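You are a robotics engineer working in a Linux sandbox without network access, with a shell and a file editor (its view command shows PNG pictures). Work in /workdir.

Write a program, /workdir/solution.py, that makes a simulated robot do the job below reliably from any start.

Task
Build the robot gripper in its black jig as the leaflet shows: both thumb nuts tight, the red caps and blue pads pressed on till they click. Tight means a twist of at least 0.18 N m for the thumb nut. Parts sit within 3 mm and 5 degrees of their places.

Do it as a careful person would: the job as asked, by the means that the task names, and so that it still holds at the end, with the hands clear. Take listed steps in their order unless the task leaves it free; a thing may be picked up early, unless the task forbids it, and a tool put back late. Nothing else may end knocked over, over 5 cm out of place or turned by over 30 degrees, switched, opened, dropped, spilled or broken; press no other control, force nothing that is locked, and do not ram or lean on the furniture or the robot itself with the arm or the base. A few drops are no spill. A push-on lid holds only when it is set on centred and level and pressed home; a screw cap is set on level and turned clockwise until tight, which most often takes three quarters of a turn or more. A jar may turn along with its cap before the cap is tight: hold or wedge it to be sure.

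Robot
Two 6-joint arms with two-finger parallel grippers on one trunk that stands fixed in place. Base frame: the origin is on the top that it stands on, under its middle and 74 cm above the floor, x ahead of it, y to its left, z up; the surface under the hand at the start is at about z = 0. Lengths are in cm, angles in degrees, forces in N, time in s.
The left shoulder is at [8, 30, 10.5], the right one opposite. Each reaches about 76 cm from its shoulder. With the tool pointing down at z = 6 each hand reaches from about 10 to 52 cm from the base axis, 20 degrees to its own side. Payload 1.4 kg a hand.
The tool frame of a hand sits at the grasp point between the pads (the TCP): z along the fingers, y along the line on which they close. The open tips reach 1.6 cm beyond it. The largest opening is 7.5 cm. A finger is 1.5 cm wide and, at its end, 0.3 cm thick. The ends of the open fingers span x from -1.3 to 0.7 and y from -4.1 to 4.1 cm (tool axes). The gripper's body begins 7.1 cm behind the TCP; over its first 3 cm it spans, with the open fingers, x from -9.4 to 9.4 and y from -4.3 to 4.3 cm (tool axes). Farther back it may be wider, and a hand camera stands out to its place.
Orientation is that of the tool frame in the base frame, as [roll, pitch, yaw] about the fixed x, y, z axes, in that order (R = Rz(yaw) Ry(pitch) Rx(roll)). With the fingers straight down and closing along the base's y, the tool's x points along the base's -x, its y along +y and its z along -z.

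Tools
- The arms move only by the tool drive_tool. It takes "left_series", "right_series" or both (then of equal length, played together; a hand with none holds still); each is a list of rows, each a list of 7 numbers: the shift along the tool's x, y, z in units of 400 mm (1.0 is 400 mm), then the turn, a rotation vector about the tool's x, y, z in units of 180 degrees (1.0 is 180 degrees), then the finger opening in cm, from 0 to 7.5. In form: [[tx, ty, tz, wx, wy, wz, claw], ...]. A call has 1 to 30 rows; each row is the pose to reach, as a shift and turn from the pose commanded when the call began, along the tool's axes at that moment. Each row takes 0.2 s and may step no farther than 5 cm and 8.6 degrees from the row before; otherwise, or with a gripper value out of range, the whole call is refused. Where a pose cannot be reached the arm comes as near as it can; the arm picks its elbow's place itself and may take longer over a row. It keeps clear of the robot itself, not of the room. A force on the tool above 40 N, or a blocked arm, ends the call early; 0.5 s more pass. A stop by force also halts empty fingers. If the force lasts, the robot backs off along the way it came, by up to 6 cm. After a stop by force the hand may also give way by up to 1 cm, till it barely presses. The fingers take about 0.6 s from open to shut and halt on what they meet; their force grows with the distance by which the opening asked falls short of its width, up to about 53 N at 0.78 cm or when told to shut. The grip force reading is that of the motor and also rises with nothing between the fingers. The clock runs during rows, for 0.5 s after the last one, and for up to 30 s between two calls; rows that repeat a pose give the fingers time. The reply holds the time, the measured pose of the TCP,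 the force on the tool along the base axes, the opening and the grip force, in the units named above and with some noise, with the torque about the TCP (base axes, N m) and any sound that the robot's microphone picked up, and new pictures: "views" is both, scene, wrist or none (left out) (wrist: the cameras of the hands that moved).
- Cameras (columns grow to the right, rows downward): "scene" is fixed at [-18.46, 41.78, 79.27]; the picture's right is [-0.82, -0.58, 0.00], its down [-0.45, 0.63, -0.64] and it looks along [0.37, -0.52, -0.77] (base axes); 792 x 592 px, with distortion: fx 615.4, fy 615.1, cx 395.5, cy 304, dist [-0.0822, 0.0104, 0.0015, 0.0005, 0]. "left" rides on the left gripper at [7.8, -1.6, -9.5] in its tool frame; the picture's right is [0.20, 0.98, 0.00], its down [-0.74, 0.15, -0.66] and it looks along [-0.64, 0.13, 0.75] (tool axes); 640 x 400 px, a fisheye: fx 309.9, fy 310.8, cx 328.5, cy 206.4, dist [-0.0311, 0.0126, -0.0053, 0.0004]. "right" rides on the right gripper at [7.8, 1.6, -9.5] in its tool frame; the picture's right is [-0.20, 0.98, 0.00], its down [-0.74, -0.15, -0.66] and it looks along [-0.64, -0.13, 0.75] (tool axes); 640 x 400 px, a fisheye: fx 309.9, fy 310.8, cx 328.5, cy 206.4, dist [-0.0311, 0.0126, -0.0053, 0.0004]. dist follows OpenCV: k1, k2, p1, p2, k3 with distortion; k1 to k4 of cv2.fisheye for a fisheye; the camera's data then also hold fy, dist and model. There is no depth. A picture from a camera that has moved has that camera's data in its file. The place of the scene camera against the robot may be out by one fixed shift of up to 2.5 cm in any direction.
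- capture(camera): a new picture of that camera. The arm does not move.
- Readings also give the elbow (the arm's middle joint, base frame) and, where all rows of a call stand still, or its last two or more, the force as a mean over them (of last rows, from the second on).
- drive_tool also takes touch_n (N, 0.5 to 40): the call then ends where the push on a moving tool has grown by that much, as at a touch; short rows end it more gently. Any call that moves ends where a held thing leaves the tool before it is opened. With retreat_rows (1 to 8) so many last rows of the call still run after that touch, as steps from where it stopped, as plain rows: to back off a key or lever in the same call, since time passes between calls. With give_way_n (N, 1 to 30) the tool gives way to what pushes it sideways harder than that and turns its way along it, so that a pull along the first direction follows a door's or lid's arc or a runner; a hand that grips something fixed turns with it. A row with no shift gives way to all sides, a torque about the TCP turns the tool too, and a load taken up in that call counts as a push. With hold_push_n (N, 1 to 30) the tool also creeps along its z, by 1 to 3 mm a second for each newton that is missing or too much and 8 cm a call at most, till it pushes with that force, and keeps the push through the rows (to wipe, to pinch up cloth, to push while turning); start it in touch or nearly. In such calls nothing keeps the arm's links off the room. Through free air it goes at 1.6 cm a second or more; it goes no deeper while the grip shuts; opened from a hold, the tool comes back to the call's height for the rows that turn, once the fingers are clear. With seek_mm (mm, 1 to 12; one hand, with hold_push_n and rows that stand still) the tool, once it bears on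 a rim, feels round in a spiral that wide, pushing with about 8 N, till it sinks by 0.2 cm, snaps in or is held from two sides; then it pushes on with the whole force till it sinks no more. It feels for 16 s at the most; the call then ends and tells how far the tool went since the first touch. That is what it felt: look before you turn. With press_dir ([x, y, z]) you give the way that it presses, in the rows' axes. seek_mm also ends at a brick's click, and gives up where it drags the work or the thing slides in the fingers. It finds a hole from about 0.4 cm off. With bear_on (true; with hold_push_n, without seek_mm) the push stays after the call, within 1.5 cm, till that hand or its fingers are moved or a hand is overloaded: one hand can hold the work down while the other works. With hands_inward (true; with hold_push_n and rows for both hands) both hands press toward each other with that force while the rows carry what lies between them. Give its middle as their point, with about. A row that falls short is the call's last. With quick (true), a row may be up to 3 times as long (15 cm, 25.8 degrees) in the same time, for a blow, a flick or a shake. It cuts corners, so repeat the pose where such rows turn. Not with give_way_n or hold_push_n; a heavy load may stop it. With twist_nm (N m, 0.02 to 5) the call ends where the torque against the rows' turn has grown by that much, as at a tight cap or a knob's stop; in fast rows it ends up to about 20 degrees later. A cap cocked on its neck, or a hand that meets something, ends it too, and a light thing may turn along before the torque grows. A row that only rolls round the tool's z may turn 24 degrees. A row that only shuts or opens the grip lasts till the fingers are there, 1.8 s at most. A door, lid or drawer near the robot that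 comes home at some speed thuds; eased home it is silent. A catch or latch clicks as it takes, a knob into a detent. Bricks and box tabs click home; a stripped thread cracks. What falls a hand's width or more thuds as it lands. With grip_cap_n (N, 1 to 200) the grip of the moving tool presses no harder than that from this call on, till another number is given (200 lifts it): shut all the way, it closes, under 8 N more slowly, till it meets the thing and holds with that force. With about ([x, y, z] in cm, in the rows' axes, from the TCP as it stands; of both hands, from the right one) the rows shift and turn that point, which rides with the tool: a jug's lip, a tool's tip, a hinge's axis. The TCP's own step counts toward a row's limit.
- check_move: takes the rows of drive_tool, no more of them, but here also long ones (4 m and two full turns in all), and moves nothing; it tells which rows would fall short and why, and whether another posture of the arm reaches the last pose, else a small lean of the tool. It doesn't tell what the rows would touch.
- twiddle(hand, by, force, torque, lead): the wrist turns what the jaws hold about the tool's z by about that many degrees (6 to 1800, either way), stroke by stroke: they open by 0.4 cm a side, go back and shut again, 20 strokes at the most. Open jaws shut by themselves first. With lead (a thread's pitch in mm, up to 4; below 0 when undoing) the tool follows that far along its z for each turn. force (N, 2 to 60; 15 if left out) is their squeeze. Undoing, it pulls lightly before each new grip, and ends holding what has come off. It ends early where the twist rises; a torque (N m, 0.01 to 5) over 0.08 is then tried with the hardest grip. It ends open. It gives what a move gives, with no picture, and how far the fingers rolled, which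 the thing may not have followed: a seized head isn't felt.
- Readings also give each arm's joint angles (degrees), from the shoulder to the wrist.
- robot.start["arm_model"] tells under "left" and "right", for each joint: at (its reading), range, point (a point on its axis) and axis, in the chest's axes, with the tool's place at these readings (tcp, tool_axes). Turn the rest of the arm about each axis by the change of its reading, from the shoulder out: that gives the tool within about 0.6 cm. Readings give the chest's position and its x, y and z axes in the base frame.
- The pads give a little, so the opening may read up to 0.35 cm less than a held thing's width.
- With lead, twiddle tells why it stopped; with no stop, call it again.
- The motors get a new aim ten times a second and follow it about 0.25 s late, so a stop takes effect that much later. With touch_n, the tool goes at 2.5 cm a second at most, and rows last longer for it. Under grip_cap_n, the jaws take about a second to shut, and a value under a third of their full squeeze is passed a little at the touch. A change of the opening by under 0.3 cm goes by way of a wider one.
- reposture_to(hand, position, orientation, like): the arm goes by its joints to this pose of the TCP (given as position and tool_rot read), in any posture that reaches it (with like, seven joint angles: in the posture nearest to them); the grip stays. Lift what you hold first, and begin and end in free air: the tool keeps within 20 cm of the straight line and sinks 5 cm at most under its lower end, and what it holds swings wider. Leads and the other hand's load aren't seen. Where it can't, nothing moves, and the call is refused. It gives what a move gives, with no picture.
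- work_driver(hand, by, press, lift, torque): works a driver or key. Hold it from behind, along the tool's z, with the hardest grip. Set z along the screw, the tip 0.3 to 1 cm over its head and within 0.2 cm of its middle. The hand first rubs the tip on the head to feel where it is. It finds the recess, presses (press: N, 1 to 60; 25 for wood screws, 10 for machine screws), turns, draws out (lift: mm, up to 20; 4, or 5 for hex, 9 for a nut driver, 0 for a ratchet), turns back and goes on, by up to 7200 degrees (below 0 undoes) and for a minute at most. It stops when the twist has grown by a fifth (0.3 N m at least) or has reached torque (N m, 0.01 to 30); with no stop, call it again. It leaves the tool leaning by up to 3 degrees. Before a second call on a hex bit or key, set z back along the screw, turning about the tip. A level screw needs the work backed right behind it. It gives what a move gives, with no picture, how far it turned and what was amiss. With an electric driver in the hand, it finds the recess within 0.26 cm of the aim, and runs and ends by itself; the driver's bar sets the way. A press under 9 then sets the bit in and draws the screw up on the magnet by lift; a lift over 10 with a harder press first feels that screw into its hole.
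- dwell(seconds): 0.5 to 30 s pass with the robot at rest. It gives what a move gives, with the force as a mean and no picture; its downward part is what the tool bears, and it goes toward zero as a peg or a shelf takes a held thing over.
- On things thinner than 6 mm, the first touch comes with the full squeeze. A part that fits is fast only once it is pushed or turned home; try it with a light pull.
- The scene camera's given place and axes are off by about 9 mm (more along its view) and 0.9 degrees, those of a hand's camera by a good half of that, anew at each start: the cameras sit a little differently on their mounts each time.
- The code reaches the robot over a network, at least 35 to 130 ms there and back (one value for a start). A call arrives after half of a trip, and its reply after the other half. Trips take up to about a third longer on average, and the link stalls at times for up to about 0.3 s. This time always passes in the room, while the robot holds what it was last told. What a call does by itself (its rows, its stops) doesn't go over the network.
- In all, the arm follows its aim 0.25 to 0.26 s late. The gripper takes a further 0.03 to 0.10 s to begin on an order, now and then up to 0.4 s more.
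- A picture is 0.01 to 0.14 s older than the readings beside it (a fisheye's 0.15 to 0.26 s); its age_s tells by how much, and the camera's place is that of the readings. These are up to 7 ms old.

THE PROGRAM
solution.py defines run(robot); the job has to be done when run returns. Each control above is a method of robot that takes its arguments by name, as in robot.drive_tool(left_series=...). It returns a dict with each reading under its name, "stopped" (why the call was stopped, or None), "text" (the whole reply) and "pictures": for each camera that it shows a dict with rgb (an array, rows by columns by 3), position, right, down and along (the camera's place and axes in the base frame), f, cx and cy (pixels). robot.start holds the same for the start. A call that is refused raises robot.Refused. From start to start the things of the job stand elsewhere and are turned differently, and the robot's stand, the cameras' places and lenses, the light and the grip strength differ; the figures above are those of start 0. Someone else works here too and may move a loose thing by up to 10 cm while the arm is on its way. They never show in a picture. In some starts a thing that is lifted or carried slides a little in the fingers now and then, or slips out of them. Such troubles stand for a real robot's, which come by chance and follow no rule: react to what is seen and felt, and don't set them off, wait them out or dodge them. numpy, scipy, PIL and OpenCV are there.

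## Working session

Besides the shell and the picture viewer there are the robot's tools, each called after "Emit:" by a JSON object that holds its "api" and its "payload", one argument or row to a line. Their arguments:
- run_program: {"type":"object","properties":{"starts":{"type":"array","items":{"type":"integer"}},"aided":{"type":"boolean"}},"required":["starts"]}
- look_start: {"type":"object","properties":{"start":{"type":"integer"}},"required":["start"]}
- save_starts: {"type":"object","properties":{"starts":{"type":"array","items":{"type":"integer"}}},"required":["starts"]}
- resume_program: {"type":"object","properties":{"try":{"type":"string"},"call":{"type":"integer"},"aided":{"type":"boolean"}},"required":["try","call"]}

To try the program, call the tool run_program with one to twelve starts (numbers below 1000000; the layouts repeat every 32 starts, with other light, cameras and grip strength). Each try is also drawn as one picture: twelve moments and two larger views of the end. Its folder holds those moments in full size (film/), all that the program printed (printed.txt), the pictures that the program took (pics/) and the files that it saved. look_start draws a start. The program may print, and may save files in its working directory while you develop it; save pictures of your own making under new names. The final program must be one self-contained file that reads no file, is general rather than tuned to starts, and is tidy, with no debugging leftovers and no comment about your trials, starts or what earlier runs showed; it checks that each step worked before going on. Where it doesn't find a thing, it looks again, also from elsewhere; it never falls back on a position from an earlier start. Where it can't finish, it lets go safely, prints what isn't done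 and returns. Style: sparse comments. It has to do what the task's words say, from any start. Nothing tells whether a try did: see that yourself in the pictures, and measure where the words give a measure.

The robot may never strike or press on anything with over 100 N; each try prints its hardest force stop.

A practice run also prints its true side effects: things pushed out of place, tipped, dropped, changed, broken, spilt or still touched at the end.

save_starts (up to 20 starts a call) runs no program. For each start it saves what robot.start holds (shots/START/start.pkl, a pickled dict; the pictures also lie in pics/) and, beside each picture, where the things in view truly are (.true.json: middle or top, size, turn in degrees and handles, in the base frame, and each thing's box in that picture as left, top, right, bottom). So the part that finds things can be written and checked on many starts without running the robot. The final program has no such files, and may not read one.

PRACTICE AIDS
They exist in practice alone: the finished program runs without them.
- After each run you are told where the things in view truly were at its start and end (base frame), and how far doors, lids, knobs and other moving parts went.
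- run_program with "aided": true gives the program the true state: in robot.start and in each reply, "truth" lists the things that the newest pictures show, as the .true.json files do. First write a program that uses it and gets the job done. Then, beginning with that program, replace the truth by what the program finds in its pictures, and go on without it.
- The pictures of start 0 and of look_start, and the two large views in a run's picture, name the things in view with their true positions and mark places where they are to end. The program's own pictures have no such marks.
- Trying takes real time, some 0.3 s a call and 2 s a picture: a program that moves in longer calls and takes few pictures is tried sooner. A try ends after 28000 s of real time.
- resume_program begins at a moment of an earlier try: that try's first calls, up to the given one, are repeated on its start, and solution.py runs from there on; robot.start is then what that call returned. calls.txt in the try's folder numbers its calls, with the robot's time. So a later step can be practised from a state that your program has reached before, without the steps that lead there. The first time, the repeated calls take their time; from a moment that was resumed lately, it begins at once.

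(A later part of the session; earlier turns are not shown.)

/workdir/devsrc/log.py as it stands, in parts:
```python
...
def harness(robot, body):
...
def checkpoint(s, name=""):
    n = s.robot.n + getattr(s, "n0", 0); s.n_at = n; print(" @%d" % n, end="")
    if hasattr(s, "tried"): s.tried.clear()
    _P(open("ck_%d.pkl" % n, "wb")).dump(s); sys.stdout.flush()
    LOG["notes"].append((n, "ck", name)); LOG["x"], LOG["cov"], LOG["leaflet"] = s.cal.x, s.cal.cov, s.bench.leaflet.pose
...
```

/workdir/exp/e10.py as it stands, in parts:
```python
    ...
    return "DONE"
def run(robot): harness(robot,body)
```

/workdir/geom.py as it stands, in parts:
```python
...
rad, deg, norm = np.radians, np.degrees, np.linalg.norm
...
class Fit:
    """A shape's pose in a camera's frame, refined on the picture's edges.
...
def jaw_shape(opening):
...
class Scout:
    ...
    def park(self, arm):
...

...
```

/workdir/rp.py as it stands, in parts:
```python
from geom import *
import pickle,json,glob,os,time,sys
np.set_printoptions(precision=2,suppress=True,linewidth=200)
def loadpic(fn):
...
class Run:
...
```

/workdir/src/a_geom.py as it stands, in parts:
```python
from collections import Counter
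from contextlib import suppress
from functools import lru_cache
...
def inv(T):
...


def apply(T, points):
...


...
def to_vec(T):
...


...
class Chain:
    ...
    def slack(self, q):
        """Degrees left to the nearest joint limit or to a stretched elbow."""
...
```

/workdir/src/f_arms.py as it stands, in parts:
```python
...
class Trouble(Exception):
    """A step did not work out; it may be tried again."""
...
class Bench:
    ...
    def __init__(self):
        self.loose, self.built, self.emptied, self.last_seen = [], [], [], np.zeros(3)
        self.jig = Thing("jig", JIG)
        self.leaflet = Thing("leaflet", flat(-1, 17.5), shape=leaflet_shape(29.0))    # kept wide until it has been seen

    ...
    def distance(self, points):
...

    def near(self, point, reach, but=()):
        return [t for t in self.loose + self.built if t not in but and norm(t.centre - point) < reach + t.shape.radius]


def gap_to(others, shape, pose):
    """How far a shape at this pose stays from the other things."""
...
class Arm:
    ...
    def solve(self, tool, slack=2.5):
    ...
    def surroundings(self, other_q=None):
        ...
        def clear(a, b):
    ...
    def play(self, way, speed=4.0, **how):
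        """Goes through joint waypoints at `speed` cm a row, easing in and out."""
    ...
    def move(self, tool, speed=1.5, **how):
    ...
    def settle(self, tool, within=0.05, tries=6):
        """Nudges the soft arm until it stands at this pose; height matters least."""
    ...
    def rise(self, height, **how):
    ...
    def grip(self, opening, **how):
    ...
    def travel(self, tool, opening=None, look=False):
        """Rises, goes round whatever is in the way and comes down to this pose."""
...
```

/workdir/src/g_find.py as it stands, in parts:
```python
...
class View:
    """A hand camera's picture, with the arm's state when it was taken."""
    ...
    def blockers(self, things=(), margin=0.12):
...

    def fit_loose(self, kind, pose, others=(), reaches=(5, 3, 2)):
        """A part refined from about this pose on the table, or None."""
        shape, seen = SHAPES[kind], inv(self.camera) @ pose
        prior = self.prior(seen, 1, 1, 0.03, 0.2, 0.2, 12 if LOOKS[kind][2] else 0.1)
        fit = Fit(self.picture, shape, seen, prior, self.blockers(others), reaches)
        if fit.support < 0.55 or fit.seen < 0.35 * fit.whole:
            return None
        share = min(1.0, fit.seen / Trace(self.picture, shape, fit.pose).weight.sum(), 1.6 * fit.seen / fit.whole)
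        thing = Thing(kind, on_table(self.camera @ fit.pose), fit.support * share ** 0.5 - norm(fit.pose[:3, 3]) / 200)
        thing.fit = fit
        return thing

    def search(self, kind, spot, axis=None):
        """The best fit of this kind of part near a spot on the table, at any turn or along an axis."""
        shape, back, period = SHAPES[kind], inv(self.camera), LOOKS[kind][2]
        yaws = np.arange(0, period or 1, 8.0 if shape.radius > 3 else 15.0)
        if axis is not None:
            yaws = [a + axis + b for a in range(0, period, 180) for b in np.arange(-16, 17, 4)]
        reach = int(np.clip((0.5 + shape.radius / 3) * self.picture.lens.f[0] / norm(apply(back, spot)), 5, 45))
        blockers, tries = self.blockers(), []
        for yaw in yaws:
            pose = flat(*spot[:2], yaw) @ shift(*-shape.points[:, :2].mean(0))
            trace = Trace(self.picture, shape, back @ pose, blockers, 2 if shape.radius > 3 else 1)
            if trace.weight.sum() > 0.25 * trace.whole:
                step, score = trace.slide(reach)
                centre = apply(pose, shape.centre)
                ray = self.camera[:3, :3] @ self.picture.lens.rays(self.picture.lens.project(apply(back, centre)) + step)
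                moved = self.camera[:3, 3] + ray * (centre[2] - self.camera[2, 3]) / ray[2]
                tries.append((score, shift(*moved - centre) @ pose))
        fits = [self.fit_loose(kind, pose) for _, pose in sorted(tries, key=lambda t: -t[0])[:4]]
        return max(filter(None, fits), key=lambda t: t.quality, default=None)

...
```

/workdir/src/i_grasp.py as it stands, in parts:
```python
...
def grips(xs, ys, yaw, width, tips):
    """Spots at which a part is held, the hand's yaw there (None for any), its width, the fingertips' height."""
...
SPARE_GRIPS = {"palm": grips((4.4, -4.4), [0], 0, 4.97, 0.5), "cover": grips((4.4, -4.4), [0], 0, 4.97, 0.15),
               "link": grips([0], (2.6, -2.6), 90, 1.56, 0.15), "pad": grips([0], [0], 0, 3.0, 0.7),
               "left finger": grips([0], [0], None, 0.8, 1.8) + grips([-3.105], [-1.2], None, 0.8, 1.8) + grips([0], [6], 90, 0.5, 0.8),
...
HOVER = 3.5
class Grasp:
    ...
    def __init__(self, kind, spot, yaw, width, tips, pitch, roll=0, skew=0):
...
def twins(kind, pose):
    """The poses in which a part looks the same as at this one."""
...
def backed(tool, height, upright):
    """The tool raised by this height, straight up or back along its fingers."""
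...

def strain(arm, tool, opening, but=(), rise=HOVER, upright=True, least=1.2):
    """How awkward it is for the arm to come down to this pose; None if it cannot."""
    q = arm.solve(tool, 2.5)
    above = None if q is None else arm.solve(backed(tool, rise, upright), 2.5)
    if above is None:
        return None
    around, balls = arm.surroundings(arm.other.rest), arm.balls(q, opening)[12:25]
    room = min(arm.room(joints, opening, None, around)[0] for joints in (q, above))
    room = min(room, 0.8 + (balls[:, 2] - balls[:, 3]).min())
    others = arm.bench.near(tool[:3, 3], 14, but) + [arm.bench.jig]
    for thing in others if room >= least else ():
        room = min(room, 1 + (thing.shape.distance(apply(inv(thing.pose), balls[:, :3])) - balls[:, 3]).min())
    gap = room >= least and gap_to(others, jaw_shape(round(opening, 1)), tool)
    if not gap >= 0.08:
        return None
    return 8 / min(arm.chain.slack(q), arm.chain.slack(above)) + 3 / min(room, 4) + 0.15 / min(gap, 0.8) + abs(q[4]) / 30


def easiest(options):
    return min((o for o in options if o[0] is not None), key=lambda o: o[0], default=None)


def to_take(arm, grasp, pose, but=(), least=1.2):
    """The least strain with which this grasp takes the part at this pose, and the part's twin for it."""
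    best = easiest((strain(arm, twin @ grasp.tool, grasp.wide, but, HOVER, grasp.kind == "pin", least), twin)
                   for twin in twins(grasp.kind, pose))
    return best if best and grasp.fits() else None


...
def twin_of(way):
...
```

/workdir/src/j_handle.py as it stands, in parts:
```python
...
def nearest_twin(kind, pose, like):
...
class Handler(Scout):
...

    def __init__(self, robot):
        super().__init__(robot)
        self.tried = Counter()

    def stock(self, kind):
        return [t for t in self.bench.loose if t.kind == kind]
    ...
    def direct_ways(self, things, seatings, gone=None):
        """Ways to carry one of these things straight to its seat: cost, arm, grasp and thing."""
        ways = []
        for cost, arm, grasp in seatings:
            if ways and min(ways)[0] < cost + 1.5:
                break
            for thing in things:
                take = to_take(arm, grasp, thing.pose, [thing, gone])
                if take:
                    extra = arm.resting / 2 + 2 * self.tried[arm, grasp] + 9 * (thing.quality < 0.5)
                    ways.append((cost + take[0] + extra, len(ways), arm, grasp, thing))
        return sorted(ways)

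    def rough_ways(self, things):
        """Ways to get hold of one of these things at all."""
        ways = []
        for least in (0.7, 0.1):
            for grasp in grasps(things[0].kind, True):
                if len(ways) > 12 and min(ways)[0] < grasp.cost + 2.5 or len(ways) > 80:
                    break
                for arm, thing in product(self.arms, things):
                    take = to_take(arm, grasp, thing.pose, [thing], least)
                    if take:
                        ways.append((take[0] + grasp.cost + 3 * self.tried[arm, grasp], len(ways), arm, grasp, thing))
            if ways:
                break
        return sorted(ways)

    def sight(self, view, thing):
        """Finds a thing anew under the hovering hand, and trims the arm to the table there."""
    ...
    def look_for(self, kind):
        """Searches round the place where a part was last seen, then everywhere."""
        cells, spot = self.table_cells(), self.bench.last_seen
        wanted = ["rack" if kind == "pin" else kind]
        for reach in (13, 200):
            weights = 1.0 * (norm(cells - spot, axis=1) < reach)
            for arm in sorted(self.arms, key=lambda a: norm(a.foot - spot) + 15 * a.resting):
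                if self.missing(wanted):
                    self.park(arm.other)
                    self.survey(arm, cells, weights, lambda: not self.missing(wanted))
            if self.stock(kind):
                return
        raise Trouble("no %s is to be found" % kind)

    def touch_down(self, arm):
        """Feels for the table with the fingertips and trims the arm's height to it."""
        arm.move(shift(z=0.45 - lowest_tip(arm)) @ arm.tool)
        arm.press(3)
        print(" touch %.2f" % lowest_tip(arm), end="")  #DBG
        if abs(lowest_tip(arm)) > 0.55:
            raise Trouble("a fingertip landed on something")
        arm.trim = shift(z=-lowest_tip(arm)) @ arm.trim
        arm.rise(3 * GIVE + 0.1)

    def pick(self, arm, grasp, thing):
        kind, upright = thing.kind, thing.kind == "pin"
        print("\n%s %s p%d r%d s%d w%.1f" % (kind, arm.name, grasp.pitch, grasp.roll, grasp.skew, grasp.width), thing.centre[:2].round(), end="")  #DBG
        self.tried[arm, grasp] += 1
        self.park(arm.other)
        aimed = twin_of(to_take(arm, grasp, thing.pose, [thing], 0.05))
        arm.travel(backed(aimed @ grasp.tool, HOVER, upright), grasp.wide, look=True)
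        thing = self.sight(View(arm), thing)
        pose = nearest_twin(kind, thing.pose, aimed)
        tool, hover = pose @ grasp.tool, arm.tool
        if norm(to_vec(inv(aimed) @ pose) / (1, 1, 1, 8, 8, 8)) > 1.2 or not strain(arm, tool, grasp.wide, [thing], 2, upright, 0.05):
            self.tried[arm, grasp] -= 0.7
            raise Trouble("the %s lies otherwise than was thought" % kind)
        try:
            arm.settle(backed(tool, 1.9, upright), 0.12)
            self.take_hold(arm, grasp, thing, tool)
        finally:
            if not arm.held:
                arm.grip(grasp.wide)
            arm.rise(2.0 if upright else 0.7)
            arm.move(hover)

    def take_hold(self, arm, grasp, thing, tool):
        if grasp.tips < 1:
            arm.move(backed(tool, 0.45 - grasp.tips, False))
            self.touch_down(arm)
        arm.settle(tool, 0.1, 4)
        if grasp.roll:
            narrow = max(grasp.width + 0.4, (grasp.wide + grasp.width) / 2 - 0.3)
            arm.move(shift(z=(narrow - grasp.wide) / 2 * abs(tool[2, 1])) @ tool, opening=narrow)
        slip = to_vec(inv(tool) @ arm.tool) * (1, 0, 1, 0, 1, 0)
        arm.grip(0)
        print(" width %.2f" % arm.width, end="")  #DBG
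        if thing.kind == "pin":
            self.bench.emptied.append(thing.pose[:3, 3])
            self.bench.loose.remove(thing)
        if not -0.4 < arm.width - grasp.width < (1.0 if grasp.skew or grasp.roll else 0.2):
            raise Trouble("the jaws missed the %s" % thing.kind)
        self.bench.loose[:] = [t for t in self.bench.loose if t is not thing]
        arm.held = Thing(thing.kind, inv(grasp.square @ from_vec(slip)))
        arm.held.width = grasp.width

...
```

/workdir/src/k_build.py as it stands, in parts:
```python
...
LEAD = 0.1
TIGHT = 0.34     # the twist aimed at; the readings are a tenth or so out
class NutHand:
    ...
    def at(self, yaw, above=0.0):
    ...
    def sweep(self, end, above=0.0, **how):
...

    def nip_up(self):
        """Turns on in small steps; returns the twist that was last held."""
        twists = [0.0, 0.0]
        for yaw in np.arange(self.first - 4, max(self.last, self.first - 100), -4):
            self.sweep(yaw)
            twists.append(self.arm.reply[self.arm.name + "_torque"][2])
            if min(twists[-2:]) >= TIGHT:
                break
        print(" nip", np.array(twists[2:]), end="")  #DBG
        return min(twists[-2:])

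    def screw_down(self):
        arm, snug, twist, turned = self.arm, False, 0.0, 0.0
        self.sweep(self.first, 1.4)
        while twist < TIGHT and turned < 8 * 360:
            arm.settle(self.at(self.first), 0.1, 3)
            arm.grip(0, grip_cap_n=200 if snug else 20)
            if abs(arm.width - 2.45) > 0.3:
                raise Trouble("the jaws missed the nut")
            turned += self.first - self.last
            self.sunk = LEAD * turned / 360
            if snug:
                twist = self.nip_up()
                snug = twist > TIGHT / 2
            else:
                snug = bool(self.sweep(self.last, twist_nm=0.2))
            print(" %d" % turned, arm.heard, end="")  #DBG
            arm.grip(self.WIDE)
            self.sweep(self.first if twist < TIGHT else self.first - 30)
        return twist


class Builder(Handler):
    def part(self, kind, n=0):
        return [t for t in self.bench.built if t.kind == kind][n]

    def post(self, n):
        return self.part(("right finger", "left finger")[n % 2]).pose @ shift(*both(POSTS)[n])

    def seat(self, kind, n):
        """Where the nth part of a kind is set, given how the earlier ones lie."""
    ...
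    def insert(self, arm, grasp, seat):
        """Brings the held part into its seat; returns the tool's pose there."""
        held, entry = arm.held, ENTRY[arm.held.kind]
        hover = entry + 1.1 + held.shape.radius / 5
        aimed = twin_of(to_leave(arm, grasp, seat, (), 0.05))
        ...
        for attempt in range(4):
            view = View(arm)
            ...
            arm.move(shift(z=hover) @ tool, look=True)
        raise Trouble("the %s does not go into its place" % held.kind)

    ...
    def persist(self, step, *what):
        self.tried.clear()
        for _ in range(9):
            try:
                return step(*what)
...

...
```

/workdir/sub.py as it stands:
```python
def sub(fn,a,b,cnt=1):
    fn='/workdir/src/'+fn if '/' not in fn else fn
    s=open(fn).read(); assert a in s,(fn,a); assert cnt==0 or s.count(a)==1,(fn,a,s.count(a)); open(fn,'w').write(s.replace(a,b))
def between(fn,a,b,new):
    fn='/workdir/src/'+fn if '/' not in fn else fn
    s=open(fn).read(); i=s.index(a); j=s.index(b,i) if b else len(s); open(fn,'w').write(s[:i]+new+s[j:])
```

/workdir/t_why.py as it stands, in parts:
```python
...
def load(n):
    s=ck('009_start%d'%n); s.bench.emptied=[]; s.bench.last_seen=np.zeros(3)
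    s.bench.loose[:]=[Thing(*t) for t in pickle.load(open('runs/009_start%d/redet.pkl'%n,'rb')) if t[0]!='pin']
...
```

```bash
cd /workdir && python - <<'EOF'
from rp import *
r=Run('017_start12')
for n in (422,423):
    print(r.calls[n][2]); print(r.calls[n][3]['text'][:900]); print(r.calls[n][3]['stopped'])
for d in glob.glob('runs/017*'):
    r=Run(d); print(d,[n for n,name,kw,rep,t in r.log['calls'] if 'reach' in rep['text']], Counter(l for n,name,kw,rep,t in r.log['calls'] for l in rep['text'].splitlines() if l.startswith('heard')), max(norm(rep[h+'_contact_force']) for n,name,kw,rep,t in r.log['calls'] for h in ('left','right') if name=='drive_tool').round())
EOF
```

```text
{'right_series': [[0.0, 0.0, 0.0, 0.0, 0.0, 0.0, 3.3], [0.0, 0.0, 0.0, 0.0, 0.0, 0.0, 3.3]], 'views': 'none'}
time: 853.0
left_position: [24.29, 39.19, 21.53]
left_tool_rot: [179.7, 19.9, -153.2]
left_contact_force: [-0.6, 0.8, 0.7]
left_mean force: [0.21, -0.04, -0.09]
left_torque: [-0.03, 0.01, 0.02]
left_grip_width: 3.45
left_finger_force: 0.0
left_joint angles: [-26.4, -19.1, 0.0, 99.1, 80.1, 90.4, 0.4]
left_elbow: [0.01, 27.0, 35.42]
right_position: [26.34, -6.59, 6.29]
right_tool_rot: [-179.9, -0.1, -63.0]
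right_contact_force: [0.8, 0.3, -0.6]
right_mean force: [0.89, 0.73, -0.49]
right_torque: [0.0, 0.04, 0.05]
right_grip_width: 3.27
right_finger_force: 0.1
right_joint angles: [56.2, 14.0, 0.0, 103.1, 62.9, 90.2, -60.7]
right_elbow: [10.7, -23.0, 36.1]
right hand out of reach, approached as far as the arm can: row 1 (row 1: the arm can't take that pose from this posture; short by 0.0 cm and 3.0 degrees)
right joints allow a turn about the tool's z of: [190.0, -50.0]
chest position: [-0.0,
None
{'right_series': [[0.0009449065440763959, 0.0013377363794189634, -0.00197337721497719, -0.000709095494165068, -0.0007041646886010184, 0.015319234898160474, 3.3], [0.0015411436278181868, 0.0018366693570180282, -0.002634518502870309, -0.0009804026984288532, -0.0008924595970469577, 0.04601200370351254, 3.3], [0.0016811510739949576, 0.0018661484855930332, -0.0026243646505853977, -0.0009969892037341333, -0.0008664290098433664, 0.06136382426095233, 3.3]], 'views': 'none'}
time: 854.3
left_position: [24.29, 39.19, 21.53]
left_tool_rot: [179.7, 19.9, -153.2]
left_contact_force: [-0.2, 0.7, 0.1]
left_torque: [0.03, -0.03, -0.02]
left_grip_width: 3.45
left_finger_force: 0.1
left_joint angles: [-26.4, -19.1, 0.0, 99.1, 80.1, 90.4, 0.4]
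left_elbow: [0.01, 27.0, 35.42]
right_position: [26.37, -6.71, 7.0]
right_tool_rot: [179.7, 0.2, -74.4]
right_contact_force: [-0.7, -1.7, -1.0]
right_torque: [0.04, -0.02, 0.05]
right_grip_width: 3.27
right_finger_force: 0.0
right_joint angles: [55.0, 15.0, 0.0, 100.0, 65.0, 89.7, -50.6]
right_elbow: [11.08, -22.81, 35.99]
right joints allow a turn about the tool's z of: [180.0, -60.0]
chest position: [-0.0, -0.0, 10.49]
chest axes: [[1.0, 0.0, 0.0], [0.0, 1.0, 0.0], [0.0, 0.0, 1.0]]
None
runs/017_start4 [] Counter({'heard: snap': 6}) 12.0
runs/017_start12 [422] Counter({'heard: snap': 6}) 13.0
runs/017_start13 [] Counter() 13.0
runs/017_start6 [] Counter({'heard: snap': 6}) 10.0
runs/017_start1 [] Counter({'heard: snap': 6}) 11.0
runs/017_start8 [] Counter({'heard: snap': 6}) 12.0
```

```bash
cd /workdir && python - <<'EOF'
from sub import *
# occlusion by the jig and what stands on it
sub('g_find.py','def fit_loose(self, kind, pose, others=(), reaches=(5, 3, 2)):','def fit_loose(self, kind, pose):')
sub('g_find.py','fit = Fit(self.picture, shape, seen, prior, self.blockers(others), reaches)','fit = Fit(self.picture, shape, seen, prior, self.blockers(self.bench.screens(pose[:3, 3])), (5, 3, 2))')
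sub('g_find.py','blockers, tries = self.blockers(), []','blockers, tries = self.blockers(self.bench.screens(spot)), []')
sub('f_arms.py','''    def near(self, point, reach, but=()):''','''    def screens(self, point):
        """What may hide a part that lies by the jig."""
        return [t for t in (self.jig, *self.built) if t.shape.distance(apply(inv(t.pose), [point]))[0] < 4]

    def near(self, point, reach, but=()):''')
sub('f_arms.py','''self.loose, self.built, self.emptied, self.last_seen = [], [], [], np.zeros(3)''','''self.loose, self.built, self.last_seen = [], [], np.zeros(3)
        self.emptied, self.failed = [], []      # slots of the rack; poses of the hand that came to nothing''')
between('i_grasp.py','def strain(','def easiest','''def strain(arm, tool, opening, but=(), rise=HOVER, upright=True, least=1.2, leeway=0.08):
    """How awkward it is for the arm to come down to this pose; None if it cannot."""
    q = arm.solve(tool, 2.5)
    above = None if q is None else arm.solve(backed(tool, rise, upright), 2.5)
    if above is None:
        return None
    misses = np.array([norm(step[3:]) for T in arm.bench.failed if norm((step := to_vec(inv(T) @ tool))[:3]) < 2.5])
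    around, balls = arm.surroundings(arm.other.rest), arm.balls(q, opening)[12:25]
    room = min(arm.room(joints, opening, None, around)[0] for joints in (q, above))
    room = min(room, 0.8 + (balls[:, 2] - balls[:, 3]).min())
    others = arm.bench.near(tool[:3, 3], 14, but) + [arm.bench.jig]
    for thing in others if room >= least else ():
        room = min(room, 1 + (thing.shape.distance(apply(inv(thing.pose), balls[:, :3])) - balls[:, 3]).min())
    gap = room >= least and gap_to(others, jaw_shape(round(opening, 1)), tool)
    if not gap >= leeway or (misses < 28).sum() > 1:
        return None
    return (8 / min(arm.chain.slack(q), arm.chain.slack(above)) + 3 / min(room, 4) + 0.2 / min(gap, 0.8)
            + abs(q[4]) / 30 + (1 + 3 * np.exp(-misses / 40)).sum())


''')
sub('i_grasp.py','''    best = easiest((strain(arm, twin @ grasp.tool, grasp.wide, but, HOVER, grasp.kind == "pin", least), twin)
                   for twin in twins(grasp.kind, pose))''','''    best = easiest((strain(arm, twin @ grasp.tool, grasp.wide, but, HOVER, grasp.kind == "pin", least, min(0.28, least / 3)), twin)
                   for twin in twins(grasp.kind, pose))''')
sub('i_grasp.py','''"pad": grips([0], [0], 0, 3.0, 0.7),''','''"nut": grips([0], [0], None, 2.52, 1.05),
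               "pad": grips([0], [0], 0, 3.0, 0.7) + grips([0], [0], 90, 1.5, 1.2),''')
sub('j_handle.py','''    def __init__(self, robot):
        super().__init__(robot)
        self.tried = Counter()

''','')
sub('j_handle.py','extra = arm.resting / 2 + 2 * self.tried[arm, grasp] + 9 * (thing.quality < 0.5)','extra = arm.resting / 2 + 9 * (thing.quality < 0.5)')
sub('j_handle.py','take[0] + grasp.cost + 3 * self.tried[arm, grasp], ','take[0] + grasp.cost, ')
between('j_handle.py','        self.tried[arm, grasp] += 1','    def take_hold','''        self.park(arm.other)
        aimed = twin_of(to_take(arm, grasp, thing.pose, [thing], 1.2) or to_take(arm, grasp, thing.pose, [thing], 0.05))
        self.bench.failed.append(aimed @ grasp.tool)
        arm.travel(backed(aimed @ grasp.tool, HOVER, upright), grasp.wide, look=True)
        thing = self.sight(View(arm), thing)
        pose = nearest_twin(kind, thing.pose, aimed)
        tool, hover = pose @ grasp.tool, arm.tool
        self.bench.failed.pop()
        if norm(to_vec(inv(aimed) @ pose) / (1, 1, 1, 8, 8, 8)) > 1.2:
            raise Trouble("the %s lies otherwise than was thought" % kind)
        room = strain(arm, tool, grasp.wide, [thing], 2, upright, 0.05, 0.02)
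        self.bench.failed.append(tool)
        if not room:
            raise Trouble("there is no room for the hand")
        try:
            arm.settle(backed(tool, 1.9, upright), 0.12)
            self.take_hold(arm, grasp, thing, tool)
            self.bench.failed.pop()
        finally:
            if not arm.held:
                arm.grip(grasp.wide)
            arm.rise(2.0 if upright else 0.7)
            arm.move(hover)

''')
sub('k_build.py','self.tried.clear()','self.bench.failed.clear()')
sub('k_build.py','for _ in range(9):\n            try:','for _ in range(14):\n            try:')
sub('k_build.py','''        raise Trouble("the %s does not go into its place" % held.kind)''','''        self.bench.failed.append(tool)
        raise Trouble("the %s does not go into its place" % held.kind)''')
sub('a_geom.py','from collections import Counter\n','')
between('k_build.py','    def nip_up(self):','class Builder','''    def nip_up(self):
        """Turns on in small steps; returns the twist that was last held."""
        arm, twists = self.arm, [0.0, 0.0]
        way = [arm.solve(self.at(a), -9) for a in np.arange(self.first, max(self.last, self.first - 120), -5)]
        for step in np.diff(way, axis=0):
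            arm.play([arm.q + step])
            twists.append(arm.reply[arm.name + "_torque"][2])
            if min(twists[-2:]) >= TIGHT:
                break
        print(" nip", np.array(twists[2:]), arm.heard, end="")  #DBG
        return min(twists[-2:])

    def screw_down(self):
        arm, snug, twist, turned = self.arm, False, 0.0, 0.0
        self.sweep(self.first, 1.4)
        while twist < TIGHT and turned < 9 * 360:
            arm.settle(self.at(self.first), 0.1, 3)
            arm.grip(0, grip_cap_n=200 if snug else 28)
            if abs(arm.width - 2.45) > 0.3:
                raise Trouble("the jaws missed the nut")
            turned += self.first - self.last
            self.sunk = LEAD * turned / 400
            if snug:
                twist = self.nip_up()
                snug = twist > TIGHT / 2
            else:
                snug = bool(self.sweep(self.last, twist_nm=0.15)) or arm.reply[arm.name + "_torque"][2] > 0.16
            print(" %d" % turned, end="")  #DBG
            arm.grip(self.WIDE)
            if twist < TIGHT:
                self.sweep(self.first)
        return twist


''')
sub('/workdir/rp.py','import pickle,json,glob,os,time,sys','import pickle,json,glob,os,time,sys\nfrom collections import Counter')
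sub('/workdir/t_why.py','s.bench.emptied=[];','s.bench.emptied=[]; s.bench.failed=[];')
sub('/workdir/devsrc/log.py','''    if hasattr(s, "tried"): s.tried.clear()\n''','')
open('exp/e11.py','w').write(open('exp/e10.py').read().replace('def run(robot): harness(robot,body)','''def run(robot):
    global TIGHT
    print(os.getcwd()[-12:],end=" ")
    if abs(robot.start["left_position"][0]*100)%10<1.5: TIGHT=0.55; print("HARD",end=" ")
    harness(robot,body)'''))
EOF
./mk.sh exp/e11.py; (python dry.py 0 2 5 7 10 11 > v/d1.txt 2>&1 &) ; python dry.py 15 19 20 24 30 31; sleep 8; grep left v/d1.txt | cut -c1-200; python - <<'EOF'
import pickle
print([n for n in range(32) if abs(pickle.load(open(f'/workdir/shots/{n}/start.pkl','rb'))["left_position"][0]*100)%10<1.5])
EOF
```

```text
15 left [] relays 1 spans [[205, 205], [205, 70]] calls 412 rows 1850 cpu 18 []
19 left [] relays 2 spans [[0, 205], [0, 205]] calls 420 rows 1742 cpu 14 []
20 left [] relays 4 spans [[0, 205], [25, 205]] calls 451 rows 1882 cpu 18 []
24 left [] relays 6 spans [[205, 205], [205, 70]] calls 498 rows 2153 cpu 23 []
30 left [] relays 1 spans [[0, 205], [15, 205]] calls 406 rows 1760 cpu 16 []
31 left [] relays 3 spans [[205, 205], [205, 35]] calls 449 rows 1954 cpu 20 []
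0 left [] relays 1 spans [[45, 205], [205, 205]] calls 414 rows 1672 cpu 21 []
2 left [] relays 2 spans [[0, 205], [0, 205]] calls 430 rows 1943 cpu 16 []
5 left [] relays 2 spans [[0, 205], [0, 205]] calls 426 rows 1781 cpu 16 []
7 left [('pad', 1)] relays 3 spans [[0, 205], [0, 205]] calls 345 rows 1375 cpu 11 []
10 left [] relays 5 spans [[205, 0], [205, 0]] calls 471 rows 2044 cpu 20 []
11 left [] relays 1 spans [[20, 205], [205, 205]] calls 408 rows 1743 cpu 18 []
[4, 6, 19, 23]
```

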